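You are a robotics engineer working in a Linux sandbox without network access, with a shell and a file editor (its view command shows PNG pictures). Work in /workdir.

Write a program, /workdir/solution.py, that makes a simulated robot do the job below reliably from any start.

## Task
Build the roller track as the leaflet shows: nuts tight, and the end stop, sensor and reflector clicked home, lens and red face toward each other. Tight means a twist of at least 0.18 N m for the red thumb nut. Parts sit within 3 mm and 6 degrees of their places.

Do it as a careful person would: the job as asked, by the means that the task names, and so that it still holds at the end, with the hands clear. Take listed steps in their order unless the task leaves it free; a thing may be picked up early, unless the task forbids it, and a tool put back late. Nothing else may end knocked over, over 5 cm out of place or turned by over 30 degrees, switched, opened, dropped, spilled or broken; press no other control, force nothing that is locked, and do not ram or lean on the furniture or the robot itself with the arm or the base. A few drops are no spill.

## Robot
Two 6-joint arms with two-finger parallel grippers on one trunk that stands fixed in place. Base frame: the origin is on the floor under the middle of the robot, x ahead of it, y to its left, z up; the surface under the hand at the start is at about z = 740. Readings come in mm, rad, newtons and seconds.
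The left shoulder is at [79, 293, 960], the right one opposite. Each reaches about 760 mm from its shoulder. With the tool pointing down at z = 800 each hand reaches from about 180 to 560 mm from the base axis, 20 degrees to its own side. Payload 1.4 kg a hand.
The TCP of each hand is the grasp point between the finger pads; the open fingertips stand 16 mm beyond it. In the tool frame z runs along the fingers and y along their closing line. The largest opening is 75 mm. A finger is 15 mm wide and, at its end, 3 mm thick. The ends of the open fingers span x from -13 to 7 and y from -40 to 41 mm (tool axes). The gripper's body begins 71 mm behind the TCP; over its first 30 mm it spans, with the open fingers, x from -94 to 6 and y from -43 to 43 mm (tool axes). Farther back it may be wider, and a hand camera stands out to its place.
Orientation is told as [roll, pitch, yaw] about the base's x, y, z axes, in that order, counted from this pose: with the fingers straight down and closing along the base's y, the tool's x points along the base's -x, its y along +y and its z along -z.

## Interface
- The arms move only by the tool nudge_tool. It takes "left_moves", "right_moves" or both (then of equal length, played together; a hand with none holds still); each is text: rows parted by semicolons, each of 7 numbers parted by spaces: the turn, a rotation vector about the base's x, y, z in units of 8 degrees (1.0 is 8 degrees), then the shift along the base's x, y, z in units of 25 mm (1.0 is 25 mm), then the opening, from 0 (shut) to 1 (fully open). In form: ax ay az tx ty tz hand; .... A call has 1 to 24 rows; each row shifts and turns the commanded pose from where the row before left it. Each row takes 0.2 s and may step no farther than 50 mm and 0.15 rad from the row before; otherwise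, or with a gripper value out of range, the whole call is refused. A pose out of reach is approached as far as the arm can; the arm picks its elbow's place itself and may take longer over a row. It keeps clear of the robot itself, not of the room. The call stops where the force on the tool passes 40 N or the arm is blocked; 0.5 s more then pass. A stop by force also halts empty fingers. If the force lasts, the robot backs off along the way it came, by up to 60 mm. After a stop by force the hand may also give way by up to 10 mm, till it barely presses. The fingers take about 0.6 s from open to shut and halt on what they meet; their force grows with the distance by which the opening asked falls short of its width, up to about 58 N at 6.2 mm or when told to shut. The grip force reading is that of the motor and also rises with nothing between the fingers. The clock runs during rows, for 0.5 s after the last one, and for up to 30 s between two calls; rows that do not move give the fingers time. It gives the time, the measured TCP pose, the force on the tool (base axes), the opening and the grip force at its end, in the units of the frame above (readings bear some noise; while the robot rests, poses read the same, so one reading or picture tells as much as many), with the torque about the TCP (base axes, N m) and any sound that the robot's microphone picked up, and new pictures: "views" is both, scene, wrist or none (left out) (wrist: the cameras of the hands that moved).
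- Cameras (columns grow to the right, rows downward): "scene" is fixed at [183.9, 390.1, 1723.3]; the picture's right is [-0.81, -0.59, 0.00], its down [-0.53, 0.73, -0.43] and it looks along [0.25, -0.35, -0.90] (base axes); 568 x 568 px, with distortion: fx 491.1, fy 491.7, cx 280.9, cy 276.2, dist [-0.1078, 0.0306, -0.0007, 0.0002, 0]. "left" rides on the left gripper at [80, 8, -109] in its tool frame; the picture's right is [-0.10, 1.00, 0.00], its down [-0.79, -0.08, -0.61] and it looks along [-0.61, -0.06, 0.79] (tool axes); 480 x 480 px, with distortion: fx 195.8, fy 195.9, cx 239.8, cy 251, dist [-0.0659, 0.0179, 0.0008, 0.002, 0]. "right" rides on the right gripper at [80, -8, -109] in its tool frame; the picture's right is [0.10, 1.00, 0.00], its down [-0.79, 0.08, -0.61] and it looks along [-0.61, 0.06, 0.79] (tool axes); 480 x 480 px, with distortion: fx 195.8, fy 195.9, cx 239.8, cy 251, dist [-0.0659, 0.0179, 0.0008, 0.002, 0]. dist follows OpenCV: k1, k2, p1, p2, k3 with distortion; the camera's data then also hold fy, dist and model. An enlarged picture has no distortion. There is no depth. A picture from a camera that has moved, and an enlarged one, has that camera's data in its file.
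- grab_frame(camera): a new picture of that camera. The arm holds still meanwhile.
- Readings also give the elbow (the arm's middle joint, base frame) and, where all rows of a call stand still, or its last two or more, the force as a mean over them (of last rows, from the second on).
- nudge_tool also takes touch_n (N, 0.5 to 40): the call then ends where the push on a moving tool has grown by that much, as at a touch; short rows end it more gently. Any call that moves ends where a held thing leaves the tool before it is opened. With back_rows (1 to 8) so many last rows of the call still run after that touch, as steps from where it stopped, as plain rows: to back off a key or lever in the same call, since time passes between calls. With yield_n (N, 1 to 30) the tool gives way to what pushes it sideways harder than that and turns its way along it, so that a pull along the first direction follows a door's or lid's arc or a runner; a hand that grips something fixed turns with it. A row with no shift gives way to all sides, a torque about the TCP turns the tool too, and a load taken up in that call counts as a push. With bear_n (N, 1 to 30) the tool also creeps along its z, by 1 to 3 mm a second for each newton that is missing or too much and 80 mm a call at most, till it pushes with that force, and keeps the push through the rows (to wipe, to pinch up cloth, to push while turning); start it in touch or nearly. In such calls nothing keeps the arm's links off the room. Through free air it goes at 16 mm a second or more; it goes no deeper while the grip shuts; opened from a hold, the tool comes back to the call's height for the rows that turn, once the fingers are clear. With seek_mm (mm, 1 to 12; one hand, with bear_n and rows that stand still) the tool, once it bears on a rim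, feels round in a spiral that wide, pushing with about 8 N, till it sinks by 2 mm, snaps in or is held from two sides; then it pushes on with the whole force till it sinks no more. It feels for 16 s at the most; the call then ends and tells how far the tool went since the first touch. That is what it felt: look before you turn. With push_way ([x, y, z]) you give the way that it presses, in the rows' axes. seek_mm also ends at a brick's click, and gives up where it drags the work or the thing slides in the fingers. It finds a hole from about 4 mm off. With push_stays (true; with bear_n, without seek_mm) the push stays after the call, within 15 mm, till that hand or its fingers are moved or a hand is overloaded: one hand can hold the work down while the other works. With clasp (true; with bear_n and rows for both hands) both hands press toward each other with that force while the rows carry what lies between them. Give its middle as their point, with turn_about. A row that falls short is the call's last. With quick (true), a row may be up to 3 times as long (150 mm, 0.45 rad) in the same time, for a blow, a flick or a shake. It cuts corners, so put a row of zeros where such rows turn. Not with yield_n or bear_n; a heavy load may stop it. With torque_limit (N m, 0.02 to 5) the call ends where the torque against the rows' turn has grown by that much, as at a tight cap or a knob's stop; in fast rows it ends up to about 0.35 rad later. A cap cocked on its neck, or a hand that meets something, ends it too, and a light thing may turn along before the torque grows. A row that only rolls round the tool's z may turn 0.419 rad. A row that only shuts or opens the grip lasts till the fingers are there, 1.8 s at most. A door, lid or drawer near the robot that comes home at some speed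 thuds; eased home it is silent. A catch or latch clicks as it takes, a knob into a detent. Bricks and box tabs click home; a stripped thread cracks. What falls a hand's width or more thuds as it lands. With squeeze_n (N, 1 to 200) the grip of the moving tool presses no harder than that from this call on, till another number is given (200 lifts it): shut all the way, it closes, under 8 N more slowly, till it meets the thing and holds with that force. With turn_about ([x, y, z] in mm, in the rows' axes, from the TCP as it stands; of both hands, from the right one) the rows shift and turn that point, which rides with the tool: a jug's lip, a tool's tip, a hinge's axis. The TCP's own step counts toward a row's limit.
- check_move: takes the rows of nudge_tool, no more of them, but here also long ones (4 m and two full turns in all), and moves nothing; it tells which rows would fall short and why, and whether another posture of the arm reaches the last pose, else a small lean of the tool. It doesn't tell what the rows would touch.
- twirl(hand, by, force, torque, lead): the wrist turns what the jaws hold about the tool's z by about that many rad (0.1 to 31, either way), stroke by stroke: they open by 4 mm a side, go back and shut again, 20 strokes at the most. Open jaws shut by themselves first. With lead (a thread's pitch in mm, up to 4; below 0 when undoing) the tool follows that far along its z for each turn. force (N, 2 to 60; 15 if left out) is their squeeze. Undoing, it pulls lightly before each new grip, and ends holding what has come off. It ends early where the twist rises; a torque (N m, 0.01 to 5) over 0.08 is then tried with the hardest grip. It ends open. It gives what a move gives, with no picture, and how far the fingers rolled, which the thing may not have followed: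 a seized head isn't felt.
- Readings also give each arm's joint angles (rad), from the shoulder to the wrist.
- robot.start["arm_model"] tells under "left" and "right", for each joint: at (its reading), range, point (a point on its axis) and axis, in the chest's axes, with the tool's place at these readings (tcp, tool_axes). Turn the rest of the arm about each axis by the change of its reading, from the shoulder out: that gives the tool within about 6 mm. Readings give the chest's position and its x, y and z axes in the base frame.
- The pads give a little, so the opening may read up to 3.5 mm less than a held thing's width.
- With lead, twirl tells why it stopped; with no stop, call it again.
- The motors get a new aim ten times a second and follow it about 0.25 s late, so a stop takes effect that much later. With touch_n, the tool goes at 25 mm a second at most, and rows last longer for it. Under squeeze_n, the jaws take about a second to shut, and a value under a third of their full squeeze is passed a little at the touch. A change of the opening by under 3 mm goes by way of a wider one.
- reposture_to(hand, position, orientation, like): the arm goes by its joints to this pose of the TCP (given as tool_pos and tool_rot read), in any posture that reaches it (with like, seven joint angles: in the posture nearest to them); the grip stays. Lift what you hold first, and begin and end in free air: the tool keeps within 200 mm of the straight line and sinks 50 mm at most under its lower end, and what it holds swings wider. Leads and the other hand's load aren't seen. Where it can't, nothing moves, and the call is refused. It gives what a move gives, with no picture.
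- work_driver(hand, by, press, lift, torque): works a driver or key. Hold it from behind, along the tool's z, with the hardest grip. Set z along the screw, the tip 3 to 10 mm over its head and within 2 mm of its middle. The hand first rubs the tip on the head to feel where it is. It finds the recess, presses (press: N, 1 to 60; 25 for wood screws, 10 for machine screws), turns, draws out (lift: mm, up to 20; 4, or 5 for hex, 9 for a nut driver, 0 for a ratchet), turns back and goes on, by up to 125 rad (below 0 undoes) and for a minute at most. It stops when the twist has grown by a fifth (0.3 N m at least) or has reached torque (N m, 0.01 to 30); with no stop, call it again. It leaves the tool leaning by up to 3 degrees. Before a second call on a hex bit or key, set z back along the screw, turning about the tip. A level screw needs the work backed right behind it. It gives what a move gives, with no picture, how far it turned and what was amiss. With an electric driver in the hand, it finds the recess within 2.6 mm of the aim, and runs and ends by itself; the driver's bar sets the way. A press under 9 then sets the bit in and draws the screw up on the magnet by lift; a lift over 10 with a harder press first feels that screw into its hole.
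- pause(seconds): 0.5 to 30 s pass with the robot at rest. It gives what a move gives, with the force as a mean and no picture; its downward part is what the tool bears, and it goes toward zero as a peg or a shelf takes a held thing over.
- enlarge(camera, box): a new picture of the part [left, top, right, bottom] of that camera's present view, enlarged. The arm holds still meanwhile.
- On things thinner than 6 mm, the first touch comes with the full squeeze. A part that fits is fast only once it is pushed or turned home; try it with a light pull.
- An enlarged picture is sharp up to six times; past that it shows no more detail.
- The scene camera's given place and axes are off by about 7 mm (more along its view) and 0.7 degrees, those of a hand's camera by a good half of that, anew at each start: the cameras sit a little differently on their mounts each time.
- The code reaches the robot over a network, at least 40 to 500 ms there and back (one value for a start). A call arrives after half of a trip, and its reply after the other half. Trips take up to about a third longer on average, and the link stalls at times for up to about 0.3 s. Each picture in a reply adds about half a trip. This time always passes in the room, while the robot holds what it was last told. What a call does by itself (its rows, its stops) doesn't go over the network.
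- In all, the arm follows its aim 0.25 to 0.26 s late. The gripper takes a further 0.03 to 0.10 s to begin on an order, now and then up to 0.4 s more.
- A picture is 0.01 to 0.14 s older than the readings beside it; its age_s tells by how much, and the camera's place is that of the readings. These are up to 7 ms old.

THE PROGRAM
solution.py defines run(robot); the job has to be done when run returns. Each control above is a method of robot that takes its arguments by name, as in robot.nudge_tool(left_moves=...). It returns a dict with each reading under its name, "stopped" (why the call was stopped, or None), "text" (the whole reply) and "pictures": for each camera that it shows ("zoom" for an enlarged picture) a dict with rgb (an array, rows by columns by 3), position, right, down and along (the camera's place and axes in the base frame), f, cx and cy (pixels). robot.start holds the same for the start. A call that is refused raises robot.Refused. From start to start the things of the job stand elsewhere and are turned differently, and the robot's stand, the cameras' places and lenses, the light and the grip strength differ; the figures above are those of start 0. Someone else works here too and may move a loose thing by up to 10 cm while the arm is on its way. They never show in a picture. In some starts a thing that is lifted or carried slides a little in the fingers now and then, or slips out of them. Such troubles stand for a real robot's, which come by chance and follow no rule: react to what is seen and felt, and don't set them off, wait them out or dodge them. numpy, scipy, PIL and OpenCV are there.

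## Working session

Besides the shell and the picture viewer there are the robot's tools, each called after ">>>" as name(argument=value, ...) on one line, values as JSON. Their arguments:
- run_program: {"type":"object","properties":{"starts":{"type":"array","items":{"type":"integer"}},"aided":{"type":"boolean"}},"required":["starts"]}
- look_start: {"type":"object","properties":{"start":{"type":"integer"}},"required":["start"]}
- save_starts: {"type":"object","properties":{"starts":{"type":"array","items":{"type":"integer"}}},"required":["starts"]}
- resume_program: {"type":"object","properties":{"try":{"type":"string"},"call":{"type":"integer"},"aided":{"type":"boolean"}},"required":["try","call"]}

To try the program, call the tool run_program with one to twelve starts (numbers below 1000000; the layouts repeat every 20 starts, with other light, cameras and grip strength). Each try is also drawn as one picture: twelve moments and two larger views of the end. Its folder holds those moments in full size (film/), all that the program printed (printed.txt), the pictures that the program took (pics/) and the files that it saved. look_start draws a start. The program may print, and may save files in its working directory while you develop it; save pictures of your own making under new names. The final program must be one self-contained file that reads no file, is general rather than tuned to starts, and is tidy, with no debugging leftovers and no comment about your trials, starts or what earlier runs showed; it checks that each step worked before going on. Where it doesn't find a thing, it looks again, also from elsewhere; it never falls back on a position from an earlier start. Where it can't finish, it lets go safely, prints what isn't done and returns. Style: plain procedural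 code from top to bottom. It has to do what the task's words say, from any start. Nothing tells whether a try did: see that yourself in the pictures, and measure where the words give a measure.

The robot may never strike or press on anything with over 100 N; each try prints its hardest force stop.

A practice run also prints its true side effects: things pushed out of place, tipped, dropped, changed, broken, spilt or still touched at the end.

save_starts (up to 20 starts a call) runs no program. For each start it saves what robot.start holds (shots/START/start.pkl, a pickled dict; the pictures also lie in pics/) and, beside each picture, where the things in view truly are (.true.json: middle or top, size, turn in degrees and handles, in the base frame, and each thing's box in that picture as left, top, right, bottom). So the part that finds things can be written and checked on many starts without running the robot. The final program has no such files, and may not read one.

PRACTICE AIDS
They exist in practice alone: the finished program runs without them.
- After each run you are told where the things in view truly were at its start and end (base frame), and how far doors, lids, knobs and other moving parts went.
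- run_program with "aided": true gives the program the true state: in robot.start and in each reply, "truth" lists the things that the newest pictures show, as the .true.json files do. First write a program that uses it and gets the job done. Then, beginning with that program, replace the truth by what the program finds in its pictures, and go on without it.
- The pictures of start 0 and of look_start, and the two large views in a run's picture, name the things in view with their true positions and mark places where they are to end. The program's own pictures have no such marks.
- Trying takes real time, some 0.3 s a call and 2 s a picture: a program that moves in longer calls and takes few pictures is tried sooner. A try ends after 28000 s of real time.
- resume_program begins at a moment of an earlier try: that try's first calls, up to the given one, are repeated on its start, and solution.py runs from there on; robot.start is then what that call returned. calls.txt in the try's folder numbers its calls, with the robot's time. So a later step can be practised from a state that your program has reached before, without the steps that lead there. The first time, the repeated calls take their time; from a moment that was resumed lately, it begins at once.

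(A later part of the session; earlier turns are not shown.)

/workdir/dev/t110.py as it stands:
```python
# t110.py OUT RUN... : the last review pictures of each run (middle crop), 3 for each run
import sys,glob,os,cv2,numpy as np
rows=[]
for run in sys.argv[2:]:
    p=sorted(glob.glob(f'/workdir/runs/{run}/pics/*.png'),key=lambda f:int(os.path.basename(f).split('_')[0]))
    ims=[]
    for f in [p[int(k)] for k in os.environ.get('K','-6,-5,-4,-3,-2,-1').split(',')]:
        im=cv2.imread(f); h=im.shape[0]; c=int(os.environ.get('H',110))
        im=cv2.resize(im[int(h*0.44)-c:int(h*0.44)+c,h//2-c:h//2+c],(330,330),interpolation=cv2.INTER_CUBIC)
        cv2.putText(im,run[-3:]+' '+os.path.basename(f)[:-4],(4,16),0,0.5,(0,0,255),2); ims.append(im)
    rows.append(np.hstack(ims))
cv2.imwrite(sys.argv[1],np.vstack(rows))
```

>>> run_program(starts=[136,137,138,139,140,141,142,143,144,145,146,147])

```text
start 136: the program ran to its end; ended at 1922 s after 1153 calls; force stops 0; side effects: none; picture: runs/044_start136/film.png
truly, at the start (base frame, mm): notched rail middle [559.0, 417.0, 757.0], turned 91.0 degrees; guide strip middle [570.0, -260.0, 746.0], turned -87.0 degrees; notched rail middle [628.0, 419.0, 757.0], turned -84.0 degrees; guide strip middle [706.0, -351.0, 746.0], turned -104.0 degrees; steel roller middle [430.0, 441.0, 760.0], turned -93.0 degrees; steel roller middle [433.0, 513.0, 760.0], turned -93.0 degrees; steel roller middle [423.0, 298.0, 760.0], turned -93.0 degrees; steel roller middle [428.0, 405.0, 760.0], turned -93.0 degrees; orange roller middle [425.0, 333.0, 760.0], turned -93.0 degrees; steel roller middle [427.0, 370.0, 760.0], turned -93.0 degrees; orange roller middle [431.0, 477.0, 760.0], turned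 -93.0 degrees; red thumb nut middle [491.0, -410.0, 747.0], turned 111.0 degrees; red thumb nut middle [505.0, -202.0, 747.0], turned 148.0 degrees; red thumb nut middle [348.0, -296.0, 747.0], turned 111.0 degrees; red thumb nut middle [507.0, -271.0, 747.0], turned -119.0 degrees; end stop middle [425.0, -305.0, 776.0], turned -90.0 degrees
truly, at the end (base frame, mm): notched rail middle [478.0, 76.0, 769.0], turned 91.0 degrees; guide strip middle [478.0, 75.0, 792.0], turned -89.0 degrees; notched rail middle [354.0, 74.0, 769.0], turned 91.0 degrees; guide strip middle [354.0, 73.0, 792.0], turned -89.0 degrees; steel roller middle [414.0, 139.0, 779.0], turned -89.0 degrees; steel roller middle [413.0, 171.0, 779.0], turned -89.0 degrees; steel roller middle [417.0, 12.0, 779.0], turned -89.0 degrees; steel roller middle [415.0, 107.0, 779.0], turned -89.0 degrees; orange roller middle [417.0, -20.0, 779.0], turned -89.0 degrees; steel roller middle [415.0, 76.0, 779.0], turned -89.0 degrees; orange roller middle [418.0, 43.0, 779.0], turned -89.0 degrees; red thumb nut middle [480.0, -50.0, 805.0], turned 111.0 degrees; red thumb nut middle [477.0, 200.0, 805.0], turned -66.0 degrees; red thumb nut middle [353.0, 199.0, 805.0], turned 29.0 degrees; red thumb nut middle [356.0, -51.0, 805.0], turned 120.0 degrees; end stop middle [418.0, -81.0, 782.0], turned -89.0 degrees

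start 137: the program ran to its end; ended at 2059 s after 1239 calls; force stops 0; side effects: none; picture: runs/044_start137/film.png
truly, at the start (base frame, mm): notched rail middle [699.0, 224.0, 757.0], turned 91.0 degrees; guide strip middle [602.0, -412.0, 746.0], turned -94.0 degrees; notched rail middle [638.0, 265.0, 757.0], turned -89.0 degrees; guide strip middle [694.0, -427.0, 746.0], turned 72.0 degrees; steel roller middle [496.0, 305.0, 760.0], turned -114.0 degrees; steel roller middle [526.0, 371.0, 760.0], turned -114.0 degrees; steel roller middle [437.0, 174.0, 760.0], turned -114.0 degrees; steel roller middle [481.0, 272.0, 760.0], turned -114.0 degrees; orange roller middle [452.0, 206.0, 760.0], turned -114.0 degrees; steel roller middle [467.0, 240.0, 760.0], turned -114.0 degrees; orange roller middle [511.0, 338.0, 760.0], turned -114.0 degrees; red thumb nut middle [677.0, -95.0, 747.0], turned 167.0 degrees; red thumb nut middle [343.0, -83.0, 747.0], turned 88.0 degrees; red thumb nut middle [685.0, -212.0, 747.0], turned -94.0 degrees; red thumb nut middle [401.0, -540.0, 747.0], turned -11.0 degrees; end stop middle [512.0, -456.0, 776.0], turned -70.0 degrees
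truly, at the end (base frame, mm): notched rail middle [363.0, -80.0, 769.0], turned 90.0 degrees; guide strip middle [488.0, -81.0, 792.0], turned 90.0 degrees; notched rail middle [488.0, -80.0, 769.0], turned -90.0 degrees; guide strip middle [364.0, -81.0, 792.0], turned -90.0 degrees; steel roller middle [426.0, -16.0, 779.0], turned -90.0 degrees; steel roller middle [425.0, 17.0, 779.0], turned -90.0 degrees; steel roller middle [424.0, -143.0, 779.0], turned -90.0 degrees; steel roller middle [426.0, -48.0, 779.0], turned -90.0 degrees; orange roller middle [425.0, -176.0, 779.0], turned -90.0 degrees; steel roller middle [426.0, -79.0, 779.0], turned -90.0 degrees; orange roller middle [424.0, -111.0, 779.0], turned -90.0 degrees; red thumb nut middle [364.0, -206.0, 805.0], turned 105.0 degrees; red thumb nut middle [488.0, 44.0, 805.0], turned -100.0 degrees; red thumb nut middle [488.0, -206.0, 805.0], turned -124.0 degrees; red thumb nut middle [364.0, 44.0, 805.0], turned -169.0 degrees; end stop middle [426.0, -237.0, 782.0], turned -90.0 degrees

start 138: the program ran to its end; ended at 1807 s after 1178 calls; force stops 0; side effects: none; picture: runs/044_start138/film.png
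truly, at the start (base frame, mm): notched rail middle [596.0, 385.0, 757.0], turned 96.0 degrees; guide strip middle [588.0, -319.0, 746.0], turned -86.0 degrees; notched rail middle [778.0, 452.0, 757.0], turned 128.0 degrees; guide strip middle [656.0, -322.0, 746.0], turned -89.0 degrees; steel roller middle [418.0, 399.0, 760.0], turned -69.0 degrees; steel roller middle [392.0, 466.0, 760.0], turned -69.0 degrees; steel roller middle [470.0, 265.0, 760.0], turned -69.0 degrees; steel roller middle [431.0, 365.0, 760.0], turned -69.0 degrees; orange roller middle [458.0, 298.0, 760.0], turned -69.0 degrees; steel roller middle [444.0, 333.0, 760.0], turned -69.0 degrees; orange roller middle [405.0, 433.0, 760.0], turned -69.0 degrees; red thumb nut middle [336.0, -358.0, 747.0], turned 83.0 degrees; red thumb nut middle [406.0, -473.0, 747.0], turned -48.0 degrees; red thumb nut middle [717.0, -410.0, 747.0], turned -131.0 degrees; red thumb nut middle [507.0, -446.0, 747.0], turned -27.0 degrees; end stop middle [421.0, -341.0, 776.0], turned -97.0 degrees
truly, at the end (base frame, mm): notched rail middle [513.0, 20.0, 769.0], turned 90.0 degrees; guide strip middle [514.0, 19.0, 792.0], turned 90.0 degrees; notched rail middle [389.0, 21.0, 769.0], turned 90.0 degrees; guide strip middle [388.0, 19.0, 792.0], turned 90.0 degrees; steel roller middle [451.0, 85.0, 779.0], turned -90.0 degrees; steel roller middle [450.0, 116.0, 779.0], turned -90.0 degrees; steel roller middle [450.0, -43.0, 779.0], turned -90.0 degrees; steel roller middle [450.0, 53.0, 779.0], turned -90.0 degrees; orange roller middle [451.0, -75.0, 779.0], turned -90.0 degrees; steel roller middle [450.0, 21.0, 779.0], turned -90.0 degrees; orange roller middle [451.0, -11.0, 779.0],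 turned -90.0 degrees; red thumb nut middle [514.0, 144.0, 805.0], turned 62.0 degrees; red thumb nut middle [390.0, 145.0, 805.0], turned 62.0 degrees; red thumb nut middle [389.0, -105.0, 805.0], turned 24.0 degrees; red thumb nut middle [513.0, -106.0, 805.0], turned 162.0 degrees; end stop middle [450.0, -136.0, 782.0], turned -90.0 degrees

start 139: the program ran to its end; ended at 2120 s after 1137 calls; force stops 0; side effects: none; picture: runs/044_start139/film.png
truly, at the start (base frame, mm): notched rail middle [576.0, 356.0, 757.0], turned -89.0 degrees; guide strip middle [345.0, -267.0, 746.0], turned 91.0 degrees; notched rail middle [641.0, 353.0, 757.0], turned -95.0 degrees; guide strip middle [513.0, -509.0, 746.0], turned 4.0 degrees; steel roller middle [441.0, 379.0, 760.0], turned -93.0 degrees; steel roller middle [444.0, 451.0, 760.0], turned -93.0 degrees; steel roller middle [434.0, 236.0, 760.0], turned -93.0 degrees; steel roller middle [439.0, 343.0, 760.0], turned -93.0 degrees; orange roller middle [435.0, 271.0, 760.0], turned -93.0 degrees; steel roller middle [437.0, 308.0, 760.0], turned -93.0 degrees; orange roller middle [443.0, 415.0, 760.0], turned -93.0 degrees; red thumb nut middle [332.0, -454.0, 747.0], turned 2.0 degrees; red thumb nut middle [645.0, -259.0, 747.0], turned 41.0 degrees; red thumb nut middle [591.0, -317.0, 747.0], turned 126.0 degrees; end stop middle [425.0, -387.0, 776.0], turned -97.0 degrees; yellow sensor middle [453.0, -359.0, 785.0], turned -63.0 degrees
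truly, at the end (base frame, mm): notched rail middle [515.0, -28.0, 769.0], turned 90.0 degrees; guide strip middle [515.0, -28.0, 792.0], turned -90.0 degrees; notched rail middle [391.0, -28.0, 769.0], turned -90.0 degrees; guide strip middle [391.0, -30.0, 792.0], turned 90.0 degrees; steel roller middle [452.0, 37.0, 779.0], turned -90.0 degrees; steel roller middle [454.0, 69.0, 779.0], turned -90.0 degrees; steel roller middle [452.0, -91.0, 779.0], turned -90.0 degrees; steel roller middle [452.0, 5.0, 779.0], turned -90.0 degrees; orange roller middle [452.0, -123.0, 779.0], turned -90.0 degrees; steel roller middle [452.0, -27.0, 779.0], turned -90.0 degrees; orange roller middle [453.0, -59.0, 779.0], turned -90.0 degrees; red thumb nut middle [516.0, 96.0, 805.0], turned -60.0 degrees; red thumb nut middle [516.0, -154.0, 805.0], turned 5.0 degrees; red thumb nut middle [392.0, -154.0, 805.0], turned 17.0 degrees; red thumb nut middle [392.0, 96.0, 805.0], turned 112.0 degrees; end stop middle [454.0, -185.0, 782.0], turned -90.0 degrees

start 140: the program ran to its end; ended at 2044 s after 1216 calls; force stops 0; side effects: none; picture: runs/044_start140/film.png
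truly, at the start (base frame, mm): notched rail middle [576.0, 264.0, 757.0], turned 90.0 degrees; guide strip middle [585.0, -435.0, 746.0], turned -91.0 degrees; notched rail middle [690.0, 228.0, 757.0], turned -92.0 degrees; guide strip middle [633.0, -439.0, 746.0], turned -85.0 degrees; steel roller middle [447.0, 334.0, 760.0], turned -87.0 degrees; steel roller middle [443.0, 406.0, 760.0], turned -87.0 degrees; steel roller middle [453.0, 191.0, 760.0], turned -87.0 degrees; steel roller middle [448.0, 298.0, 760.0], turned -87.0 degrees; orange roller middle [451.0, 227.0, 760.0], turned -87.0 degrees; steel roller middle [450.0, 263.0, 760.0], turned -87.0 degrees; orange roller middle [445.0, 370.0, 760.0], turned -87.0 degrees; red thumb nut middle [714.0, -304.0, 747.0], turned -17.0 degrees; red thumb nut middle [729.0, -128.0, 747.0], turned 149.0 degrees; red thumb nut middle [324.0, -303.0, 747.0], turned 20.0 degrees; red thumb nut middle [429.0, -575.0, 747.0], turned -2.0 degrees; end stop middle [428.0, -454.0, 776.0], turned -89.0 degrees
truly, at the end (base frame, mm): notched rail middle [495.0, -82.0, 769.0], turned 90.0 degrees; guide strip middle [494.0, -84.0, 792.0], turned 89.0 degrees; notched rail middle [369.0, -81.0, 769.0], turned -90.0 degrees; guide strip middle [371.0, -81.0, 792.0], turned 89.0 degrees; steel roller middle [431.0, -18.0, 779.0], turned -91.0 degrees; steel roller middle [432.0, 15.0, 779.0], turned -91.0 degrees; steel roller middle [431.0, -145.0, 779.0], turned -91.0 degrees; steel roller middle [431.0, -50.0, 779.0], turned -90.0 degrees; orange roller middle [430.0, -178.0, 779.0], turned -90.0 degrees; steel roller middle [431.0, -81.0, 779.0], turned -91.0 degrees; orange roller middle [430.0, -113.0,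 779.0], turned -90.0 degrees; red thumb nut middle [493.0, -208.0, 805.0], turned -62.0 degrees; red thumb nut middle [369.0, -207.0, 805.0], turned -124.0 degrees; red thumb nut middle [495.0, 42.0, 805.0], turned 109.0 degrees; red thumb nut middle [371.0, 43.0, 805.0], turned -146.0 degrees; end stop middle [431.0, -239.0, 782.0], turned -90.0 degrees

start 141: the program ran to its end; ended at 2011 s after 1147 calls; force stops 0; side effects: none; picture: runs/044_start141/film.png
truly, at the start (base frame, mm): notched rail middle [699.0, 367.0, 757.0], turned 83.0 degrees; guide strip middle [745.0, -322.0, 746.0], turned -96.0 degrees; notched rail middle [575.0, 439.0, 757.0], turned -64.0 degrees; guide strip middle [584.0, -351.0, 746.0], turned 94.0 degrees; steel roller middle [390.0, 458.0, 760.0], turned -89.0 degrees; steel roller middle [388.0, 530.0, 760.0], turned -89.0 degrees; steel roller middle [393.0, 315.0, 760.0], turned -89.0 degrees; steel roller middle [390.0, 422.0, 760.0], turned -89.0 degrees; orange roller middle [392.0, 350.0, 760.0], turned -89.0 degrees; steel roller middle [391.0, 387.0, 760.0], turned -89.0 degrees; orange roller middle [389.0, 494.0, 760.0], turned -89.0 degrees; red thumb nut middle [368.0, -212.0, 747.0], turned -75.0 degrees; red thumb nut middle [345.0, -321.0, 747.0], turned -101.0 degrees; red thumb nut middle [380.0, 31.0, 747.0], turned -146.0 degrees; red thumb nut middle [641.0, -171.0, 747.0], turned -104.0 degrees; end stop middle [470.0, -338.0, 776.0], turned -105.0 degrees
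truly, at the end (base frame, mm): notched rail middle [391.0, 67.0, 769.0], turned 91.0 degrees; guide strip middle [391.0, 65.0, 792.0], turned -89.0 degrees; notched rail middle [516.0, 68.0, 769.0], turned -90.0 degrees; guide strip middle [515.0, 66.0, 792.0], turned -89.0 degrees; steel roller middle [452.0, 131.0, 779.0], turned -89.0 degrees; steel roller middle [452.0, 163.0, 779.0], turned -89.0 degrees; steel roller middle [453.0, 4.0, 779.0], turned -89.0 degrees; steel roller middle [454.0, 99.0, 779.0], turned -90.0 degrees; orange roller middle [454.0, -28.0, 779.0], turned -90.0 degrees; steel roller middle [455.0, 67.0, 779.0], turned -90.0 degrees; orange roller middle [453.0, 35.0, 779.0], turned -89.0 degrees; red thumb nut middle [515.0, 192.0, 805.0], turned -132.0 degrees; red thumb nut middle [391.0, 191.0, 805.0], turned -156.0 degrees; red thumb nut middle [517.0, -58.0, 805.0], turned -59.0 degrees; red thumb nut middle [393.0, -59.0, 805.0], turned -115.0 degrees; end stop middle [455.0, -89.0, 782.0], turned -89.0 degrees

start 142: the program ran to its end; ended at 1861 s after 1161 calls; force stops 0; side effects: none; picture: runs/044_start142/film.png
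truly, at the start (base frame, mm): notched rail middle [575.0, 289.0, 757.0], turned -88.0 degrees; guide strip middle [562.0, -432.0, 746.0], turned 89.0 degrees; notched rail middle [643.0, 306.0, 757.0], turned -87.0 degrees; guide strip middle [742.0, -462.0, 746.0], turned 64.0 degrees; steel roller middle [446.0, 310.0, 760.0], turned -98.0 degrees; steel roller middle [457.0, 381.0, 760.0], turned -98.0 degrees; steel roller middle [425.0, 169.0, 760.0], turned -98.0 degrees; steel roller middle [441.0, 275.0, 760.0], turned -98.0 degrees; orange roller middle [430.0, 203.0, 760.0], turned -98.0 degrees; steel roller middle [436.0, 240.0, 760.0], turned -98.0 degrees; orange roller middle [451.0, 346.0, 760.0], turned -98.0 degrees; red thumb nut middle [372.0, -554.0, 747.0], turned 15.0 degrees; red thumb nut middle [639.0, -332.0, 747.0], turned -146.0 degrees; red thumb nut middle [634.0, -509.0, 747.0], turned 100.0 degrees; red thumb nut middle [427.0, -522.0, 747.0], turned 79.0 degrees; end stop middle [429.0, -455.0, 776.0], turned -83.0 degrees
truly, at the end (base frame, mm): notched rail middle [493.0, -77.0, 769.0], turned -90.0 degrees; guide strip middle [493.0, -78.0, 792.0], turned -90.0 degrees; notched rail middle [369.0, -77.0, 769.0], turned 90.0 degrees; guide strip middle [370.0, -78.0, 792.0], turned 90.0 degrees; steel roller middle [431.0, -12.0, 779.0], turned -90.0 degrees; steel roller middle [430.0, 20.0, 779.0], turned -90.0 degrees; steel roller middle [431.0, -140.0, 779.0], turned -90.0 degrees; steel roller middle [430.0, -45.0, 779.0], turned -90.0 degrees; orange roller middle [431.0, -173.0, 779.0], turned -90.0 degrees; steel roller middle [431.0, -76.0, 779.0], turned -90.0 degrees; orange roller middle [432.0, -109.0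, 779.0], turned -90.0 degrees; red thumb nut middle [369.0, 47.0, 805.0], turned -146.0 degrees; red thumb nut middle [493.0, 48.0, 805.0], turned -141.0 degrees; red thumb nut middle [370.0, -203.0, 805.0], turned -147.0 degrees; red thumb nut middle [494.0, -202.0, 805.0], turned -55.0 degrees; end stop middle [433.0, -234.0, 782.0], turned -90.0 degrees

start 143: the program ran to its end; ended at 2357 s after 1276 calls; force stops 0; side effects: none; picture: runs/044_start143/film.png
truly, at the start (base frame, mm): notched rail middle [620.0, 411.0, 757.0], turned -80.0 degrees; guide strip middle [614.0, -284.0, 746.0], turned -85.0 degrees; notched rail middle [732.0, 413.0, 757.0], turned -91.0 degrees; guide strip middle [689.0, -302.0, 746.0], turned -84.0 degrees; steel roller middle [470.0, 443.0, 760.0], turned -101.0 degrees; steel roller middle [483.0, 514.0, 760.0], turned -101.0 degrees; steel roller middle [444.0, 302.0, 760.0], turned -101.0 degrees; steel roller middle [463.0, 408.0, 760.0], turned -101.0 degrees; orange roller middle [450.0, 337.0, 760.0], turned -101.0 degrees; steel roller middle [457.0, 373.0, 760.0], turned -101.0 degrees; orange roller middle [477.0, 478.0, 760.0], turned -101.0 degrees; red thumb nut middle [405.0, -258.0, 747.0], turned 15.0 degrees; red thumb nut middle [417.0, -99.0, 747.0], turned -89.0 degrees; red thumb nut middle [549.0, -430.0, 747.0], turned 40.0 degrees; red thumb nut middle [543.0, -221.0, 747.0], turned -170.0 degrees; end stop middle [475.0, -305.0, 776.0], turned -90.0 degrees
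truly, at the end (base frame, mm): notched rail middle [490.0, 75.0, 769.0], turned 91.0 degrees; guide strip middle [492.0, 74.0, 792.0], turned 91.0 degrees; notched rail middle [367.0, 72.0, 769.0], turned 91.0 degrees; guide strip middle [368.0, 72.0, 792.0], turned 91.0 degrees; steel roller middle [426.0, 138.0, 779.0], turned -89.0 degrees; steel roller middle [429.0, 10.0, 779.0], turned -89.0 degrees; steel roller middle [427.0, 106.0, 779.0], turned -89.0 degrees; orange roller middle [430.0, -22.0, 779.0], turned -89.0 degrees; steel roller middle [430.0, 74.0, 779.0], turned -89.0 degrees; orange roller middle [431.0, 42.0, 779.0], turned -89.0 degrees; red thumb nut middle [494.0, -51.0, 805.0], turned -11.0 degrees; red thumb nut middle [365.0, 196.0, 805.0], turned 145.0 degrees; red thumb nut middle [370.0, -54.0, 805.0], turned -37.0 degrees; end stop middle [433.0, -83.0, 782.0], turned -89.0 degrees; yellow sensor middle [336.0, 7.0, 791.0], turned -90.0 degrees; red reflector middle [525.0, 11.0, 792.0], turned -88.0 degrees

start 144: the program ran to its end; ended at 1760 s after 1114 calls; force stops 0; side effects: none; picture: runs/044_start144/film.png
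truly, at the start (base frame, mm): notched rail middle [692.0, 376.0, 757.0], turned -90.0 degrees; guide strip middle [622.0, -450.0, 746.0], turned 105.0 degrees; notched rail middle [638.0, 305.0, 757.0], turned -86.0 degrees; guide strip middle [791.0, -413.0, 746.0], turned -71.0 degrees; steel roller middle [496.0, 371.0, 760.0], turned -123.0 degrees; steel roller middle [536.0, 431.0, 760.0], turned -123.0 degrees; steel roller middle [418.0, 251.0, 760.0], turned -123.0 degrees; steel roller middle [477.0, 341.0, 760.0], turned -123.0 degrees; orange roller middle [437.0, 281.0, 760.0], turned -123.0 degrees; steel roller middle [457.0, 311.0, 760.0], turned -123.0 degrees; orange roller middle [516.0, 401.0, 760.0], turned -123.0 degrees; red thumb nut middle [368.0, -36.0, 747.0], turned 176.0 degrees; red thumb nut middle [540.0, -249.0, 747.0], turned 156.0 degrees; red thumb nut middle [543.0, -442.0, 747.0], turned -19.0 degrees; red thumb nut middle [337.0, -395.0, 747.0], turned 95.0 degrees; end stop middle [422.0, -391.0, 776.0], turned -91.0 degrees
truly, at the end (base frame, mm): notched rail middle [388.0, -30.0, 769.0], turned 91.0 degrees; guide strip middle [514.0, -30.0, 792.0], turned -89.0 degrees; notched rail middle [512.0, -28.0, 769.0], turned -89.0 degrees; guide strip middle [389.0, -32.0, 792.0], turned 91.0 degrees; steel roller middle [450.0, 36.0, 779.0], turned -89.0 degrees; steel roller middle [449.0, 67.0, 779.0], turned -89.0 degrees; steel roller middle [451.0, -92.0, 779.0], turned -89.0 degrees; steel roller middle [449.0, 3.0, 779.0], turned -89.0 degrees; orange roller middle [451.0, -125.0, 779.0], turned -89.0 degrees; steel roller middle [449.0, -28.0, 779.0], turned -89.0 degrees; orange roller middle [451.0, -61.0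, 779.0], turned -89.0 degrees; red thumb nut middle [511.0, 96.0, 805.0], turned 57.0 degrees; red thumb nut middle [515.0, -154.0, 805.0], turned -58.0 degrees; red thumb nut middle [391.0, -156.0, 805.0], turned 166.0 degrees; red thumb nut middle [387.0, 94.0, 805.0], turned 13.0 degrees; end stop middle [453.0, -186.0, 782.0], turned -89.0 degrees

start 145: the program ran to its end; ended at 1900 s after 1066 calls; force stops 0; side effects: none; picture: runs/044_start145/film.png
truly, at the start (base frame, mm): notched rail middle [566.0, 374.0, 757.0], turned -92.0 degrees; guide strip middle [590.0, -422.0, 746.0], turned 93.0 degrees; notched rail middle [642.0, 456.0, 757.0], turned 74.0 degrees; guide strip middle [754.0, -376.0, 746.0], turned 141.0 degrees; steel roller middle [437.0, 427.0, 760.0], turned -104.0 degrees; steel roller middle [455.0, 496.0, 760.0], turned -104.0 degrees; steel roller middle [402.0, 288.0, 760.0], turned -104.0 degrees; steel roller middle [428.0, 392.0, 760.0], turned -104.0 degrees; orange roller middle [411.0, 322.0, 760.0], turned -104.0 degrees; steel roller middle [420.0, 358.0, 760.0], turned -104.0 degrees; orange roller middle [446.0, 462.0, 760.0], turned -104.0 degrees; red thumb nut middle [519.0, -349.0, 747.0], turned 129.0 degrees; red thumb nut middle [562.0, -224.0, 747.0], turned -162.0 degrees; red thumb nut middle [349.0, -242.0, 747.0], turned -8.0 degrees; red thumb nut middle [500.0, -428.0, 747.0], turned -98.0 degrees; end stop middle [417.0, -326.0, 776.0], turned -91.0 degrees
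truly, at the end (base frame, mm): notched rail middle [518.0, 26.0, 769.0], turned 92.0 degrees; guide strip middle [519.0, 24.0, 792.0], turned -88.0 degrees; notched rail middle [394.0, 22.0, 769.0], turned -88.0 degrees; guide strip middle [394.0, 21.0, 792.0], turned -88.0 degrees; steel roller middle [456.0, 88.0, 779.0], turned -88.0 degrees; steel roller middle [453.0, 120.0, 779.0], turned -88.0 degrees; steel roller middle [458.0, -40.0, 779.0], turned -88.0 degrees; steel roller middle [456.0, 56.0, 779.0], turned -88.0 degrees; orange roller middle [458.0, -72.0, 779.0], turned -88.0 degrees; steel roller middle [457.0, 25.0, 779.0], turned -88.0 degrees; orange roller middle [456.0, -7.0, 779.0], turned -88.0 degrees; red thumb nut middle [523.0, -100.0, 805.0], turned 96.0 degrees; red thumb nut middle [392.0, 146.0, 805.0], turned -155.0 degrees; red thumb nut middle [516.0, 150.0, 805.0], turned -4.0 degrees; red thumb nut middle [399.0, -103.0, 805.0], turned -91.0 degrees; end stop middle [462.0, -133.0, 782.0], turned -89.0 degrees

start 146: the program ran to its end; ended at 1818 s after 1124 calls; force stops 0; side effects: none; picture: runs/044_start146/film.png
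truly, at the start (base frame, mm): notched rail middle [526.0, 320.0, 757.0], turned 105.0 degrees; guide strip middle [603.0, -438.0, 746.0], turned 86.0 degrees; notched rail middle [707.0, 240.0, 757.0], turned -96.0 degrees; guide strip middle [667.0, -435.0, 746.0], turned 86.0 degrees; steel roller middle [397.0, 269.0, 760.0], turned -90.0 degrees; steel roller middle [398.0, 341.0, 760.0], turned -90.0 degrees; steel roller middle [396.0, 126.0, 760.0], turned -90.0 degrees; steel roller middle [397.0, 233.0, 760.0], turned -90.0 degrees; orange roller middle [396.0, 161.0, 760.0], turned -90.0 degrees; steel roller middle [397.0, 198.0, 760.0], turned -90.0 degrees; orange roller middle [398.0, 305.0, 760.0], turned -90.0 degrees; red thumb nut middle [543.0, -311.0, 747.0], turned -142.0 degrees; red thumb nut middle [352.0, -316.0, 747.0], turned 72.0 degrees; red thumb nut middle [381.0, -227.0, 747.0], turned -8.0 degrees; red thumb nut middle [525.0, -440.0, 747.0], turned 115.0 degrees; end stop middle [427.0, -437.0, 776.0], turned -92.0 degrees
truly, at the end (base frame, mm): notched rail middle [490.0, -78.0, 769.0], turned 91.0 degrees; guide strip middle [490.0, -79.0, 792.0], turned -89.0 degrees; notched rail middle [366.0, -80.0, 769.0], turned 91.0 degrees; guide strip middle [366.0, -81.0, 792.0], turned -89.0 degrees; steel roller middle [425.0, -14.0, 779.0], turned -89.0 degrees; steel roller middle [426.0, 18.0, 779.0], turned -89.0 degrees; steel roller middle [428.0, -143.0, 779.0], turned -89.0 degrees; steel roller middle [427.0, -46.0, 779.0], turned -89.0 degrees; orange roller middle [428.0, -175.0, 779.0], turned -89.0 degrees; steel roller middle [426.0, -78.0, 779.0], turned 91.0 degrees; orange roller middle [428.0, -110.0,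 779.0], turned -89.0 degrees; red thumb nut middle [492.0, -204.0, 805.0], turned 9.0 degrees; red thumb nut middle [489.0, 46.0, 805.0], turned -24.0 degrees; red thumb nut middle [365.0, 45.0, 805.0], turned 39.0 degrees; red thumb nut middle [368.0, -205.0, 805.0], turned 44.0 degrees; end stop middle [430.0, -236.0, 782.0], turned -90.0 degrees

start 147: the program ran to its end; ended at 2571 s after 1592 calls; force stops 0; side effects: none; picture: runs/044_start147/film.png
truly, at the start (base frame, mm): notched rail middle [500.0, 407.0, 757.0], turned 8.0 degrees; guide strip middle [648.0, -468.0, 746.0], turned -93.0 degrees; notched rail middle [810.0, 236.0, 757.0], turned -92.0 degrees; guide strip middle [693.0, -475.0, 746.0], turned -91.0 degrees; steel roller middle [504.0, 231.0, 760.0], turned -88.0 degrees; steel roller middle [501.0, 303.0, 760.0], turned -88.0 degrees; steel roller middle [509.0, 88.0, 760.0], turned -88.0 degrees; steel roller middle [505.0, 195.0, 760.0], turned -88.0 degrees; orange roller middle [508.0, 123.0, 760.0], turned -88.0 degrees; steel roller middle [506.0, 160.0, 760.0], turned -88.0 degrees; orange roller middle [502.0, 267.0, 760.0], turned -88.0 degrees; red thumb nut middle [783.0, -470.0, 747.0], turned 27.0 degrees; red thumb nut middle [459.0, -390.0, 747.0], turned 68.0 degrees; red thumb nut middle [378.0, -319.0, 747.0], turned -141.0 degrees; red thumb nut middle [757.0, -418.0, 747.0], turned -14.0 degrees; end stop middle [531.0, -528.0, 776.0], turned -103.0 degrees
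truly, at the end (base frame, mm): notched rail middle [486.0, -133.0, 769.0], turned -88.0 degrees; guide strip middle [486.0, -133.0, 792.0], turned 92.0 degrees; notched rail middle [361.0, -138.0, 769.0], turned -88.0 degrees; guide strip middle [362.0, -138.0, 792.0], turned 92.0 degrees; steel roller middle [421.0, -71.0, 779.0], turned -88.0 degrees; steel roller middle [420.0, -39.0, 779.0], turned -88.0 degrees; steel roller middle [425.0, -199.0, 779.0], turned -88.0 degrees; steel roller middle [421.0, -103.0, 779.0], turned -88.0 degrees; orange roller middle [425.0, -232.0, 779.0], turned -88.0 degrees; steel roller middle [423.0, -135.0, 779.0], turned -88.0 degrees; orange roller middle [423.0, -167.0, 779.0], turned -88.0 degrees; red thumb nut middle [367.0, -263.0, 805.0], turned 86.0 degrees; red thumb nut middle [357.0, -14.0, 805.0], turned 10.0 degrees; red thumb nut middle [481.0, -9.0, 805.0], turned 110.0 degrees; red thumb nut middle [491.0, -258.0, 805.0], turned 141.0 degrees; end stop middle [430.0, -292.0, 782.0], turned -88.0 degrees
```

```bash
cd /workdir; for d in runs/044_start*; do echo "$d: [$(cat $d/printed.txt)]"; done; K=-6,-4,-2 H=130 python dev/t110.py tmp/m.png $(cd runs; ls -d 044_start*); ls runs/044_start143/film
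```

```text
runs/044_start136: []
runs/044_start137: []
runs/044_start138: []
runs/044_start139: []
runs/044_start140: []
runs/044_start141: []
runs/044_start142: []
runs/044_start143: []
runs/044_start144: []
runs/044_start145: []
runs/044_start146: []
runs/044_start147: []
00_0s.png
01_75s.png
02_134s.png
03_226s.png
04_354s.png
05_556s.png
06_855s.png
07_1062s.png
08_1309s.png
09_1612s.png
10_1987s.png
11_2357s.png
```

View /workdir/tmp/m.png

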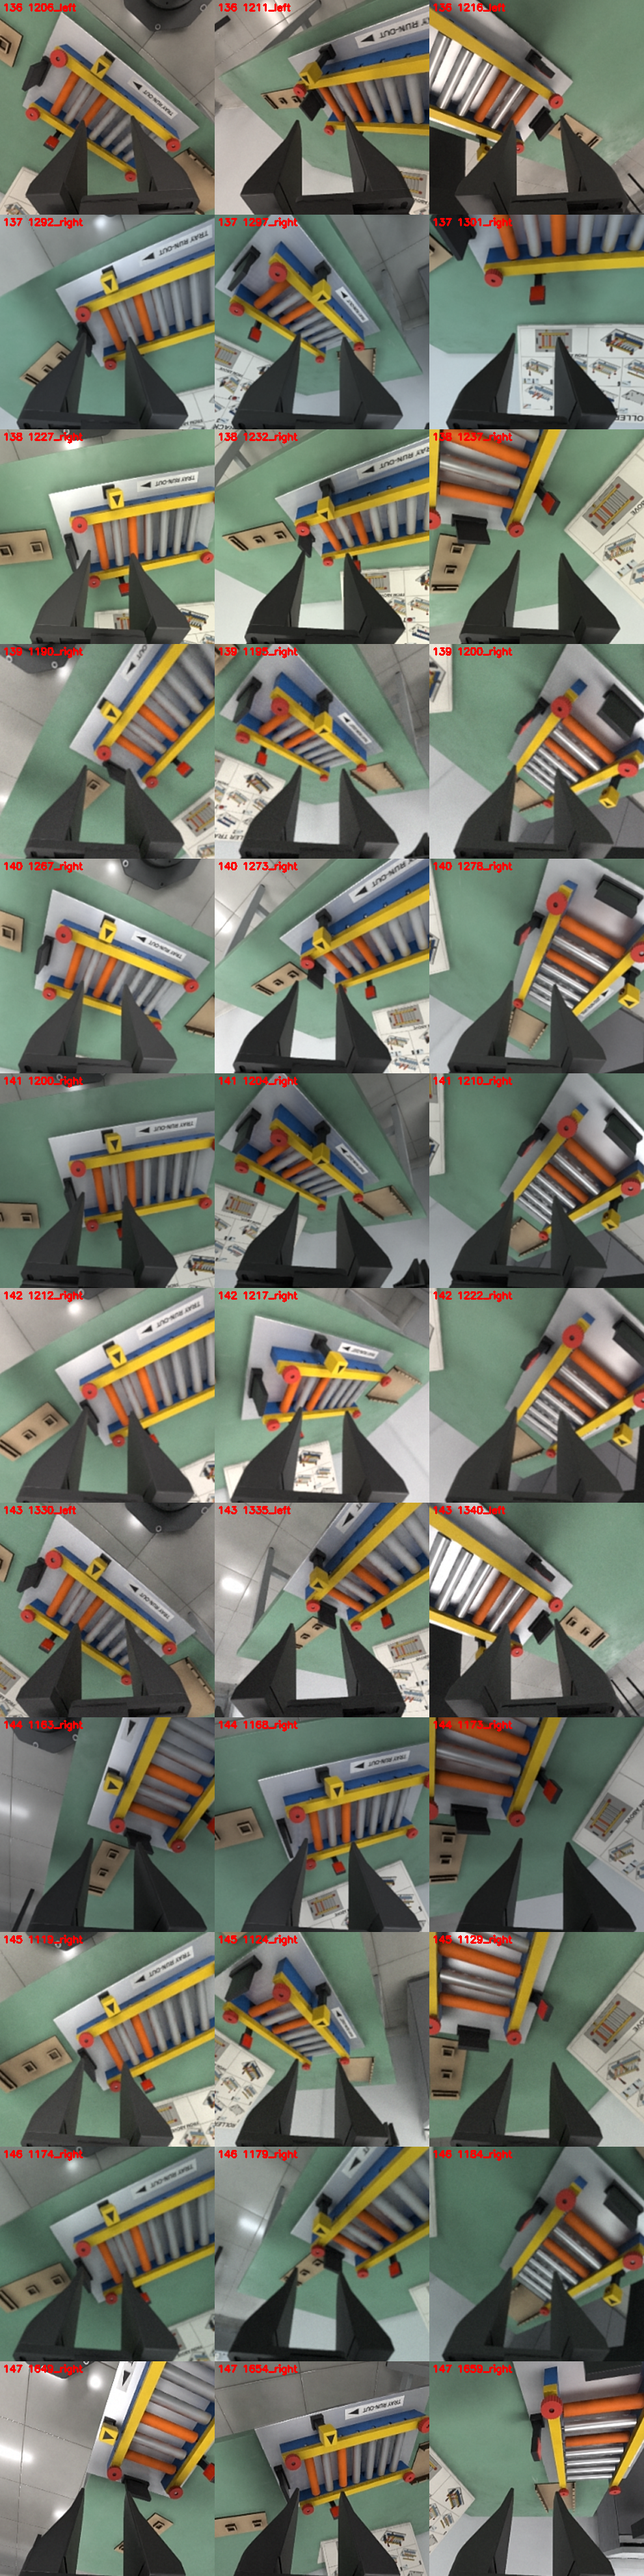

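View /workdir/runs/044_start143/film.png

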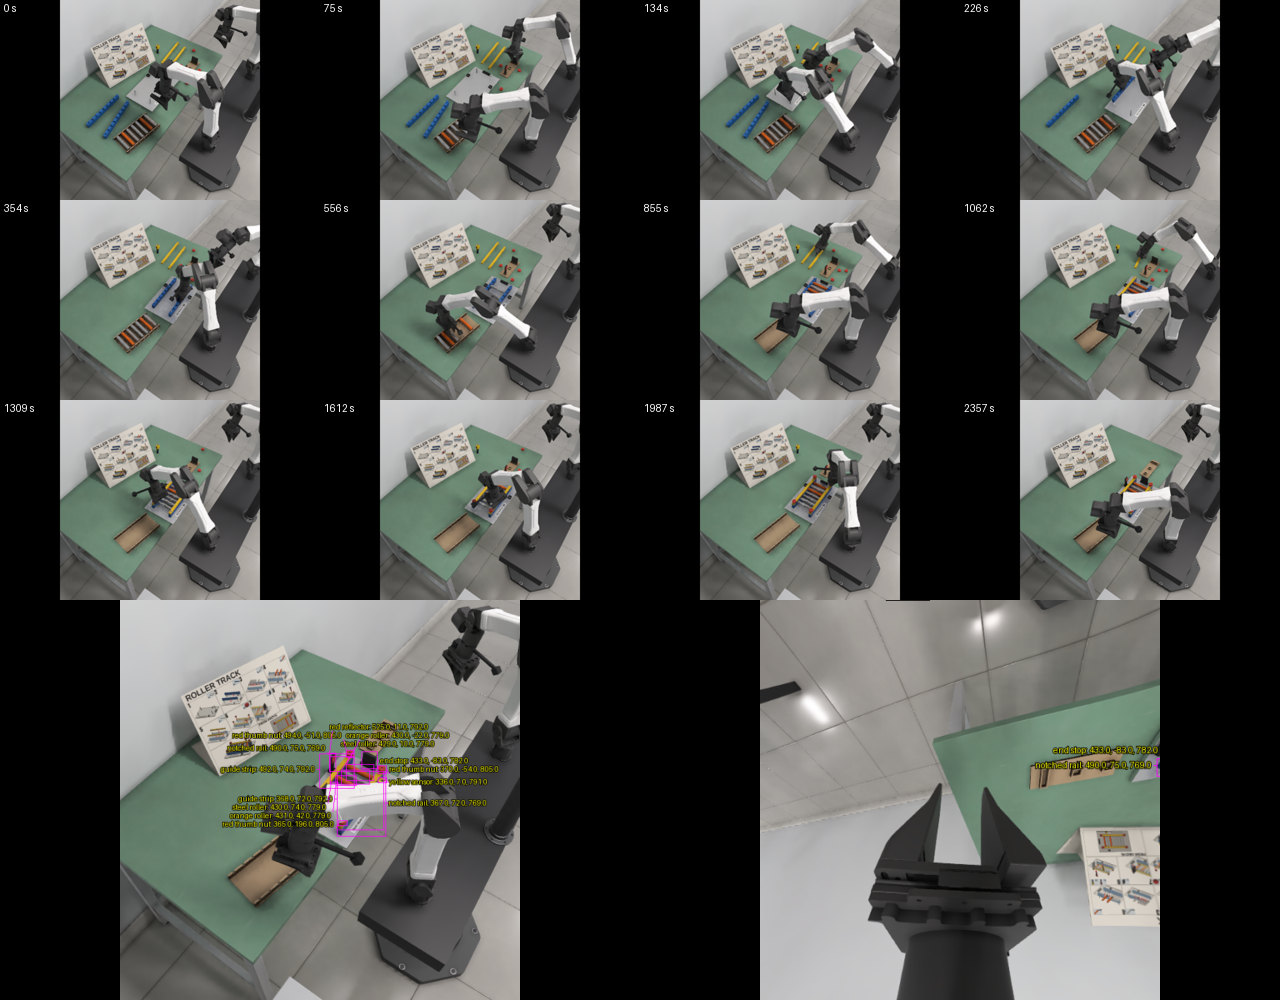

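```bash
cd /workdir && python - <<'E'
import cv2, numpy as np
ims=[cv2.resize(cv2.imread(f'runs/044_start143/pics/{n}_left.png'),(800,800),interpolation=cv2.INTER_CUBIC)[:560] for n in (1330,1340)]
cv2.imwrite('tmp/m.png',np.hstack(ims))
E
head -5 runs/044_start143/calls.txt; grep -v -E "nudge_tool$|grab_frame$|enlarge$|reposture_to$" runs/044_start143/calls.txt | head
```

```text
1 2.6 s nudge_tool
2 2.9 s grab_frame
3 3.3 s grab_frame
4 7.1 s nudge_tool
5 7.4 s grab_frame
```

View /workdir/tmp/m.png

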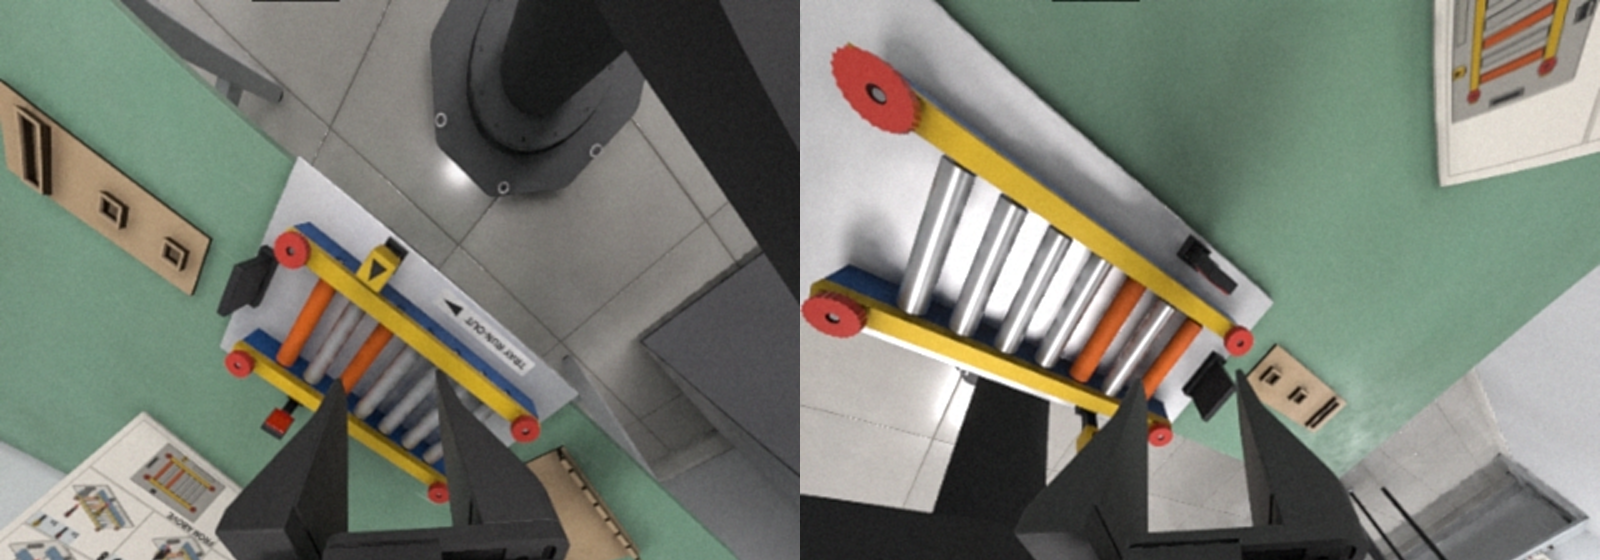

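```bash
cd /workdir && ls shots | head -30 | tr '\n' ' '; python - <<'E'
import cv2, numpy as np, glob, os
# pick pictures with the most cream-coloured paper
fs=sorted(glob.glob('runs/044_start138/pics/*_right.png')+glob.glob('runs/044_start138/pics/*_left.png'))
sc=[]
for f in fs[::2]:
    im=cv2.imread(f).astype(int); b,g,r=im[...,0],im[...,1],im[...,2]
    m=(r>150)&(r-b>6)&(r-b<32)&(abs(r-g)<14)
    sc.append((m[:330].sum(),f))
sc.sort(reverse=True)
ims=[cv2.putText(cv2.imread(f),os.path.basename(f),(5,470),0,0.6,(0,0,255),2) for _,f in sc[:60:8]]
cv2.imwrite('tmp/m.png',np.vstack([np.hstack(ims[:4]),np.hstack(ims[4:8])]))
E
```

```text
0 1 10 11 12 13 14 15 16 17 18 19 2 3 4 5 6 7 8 9 
```

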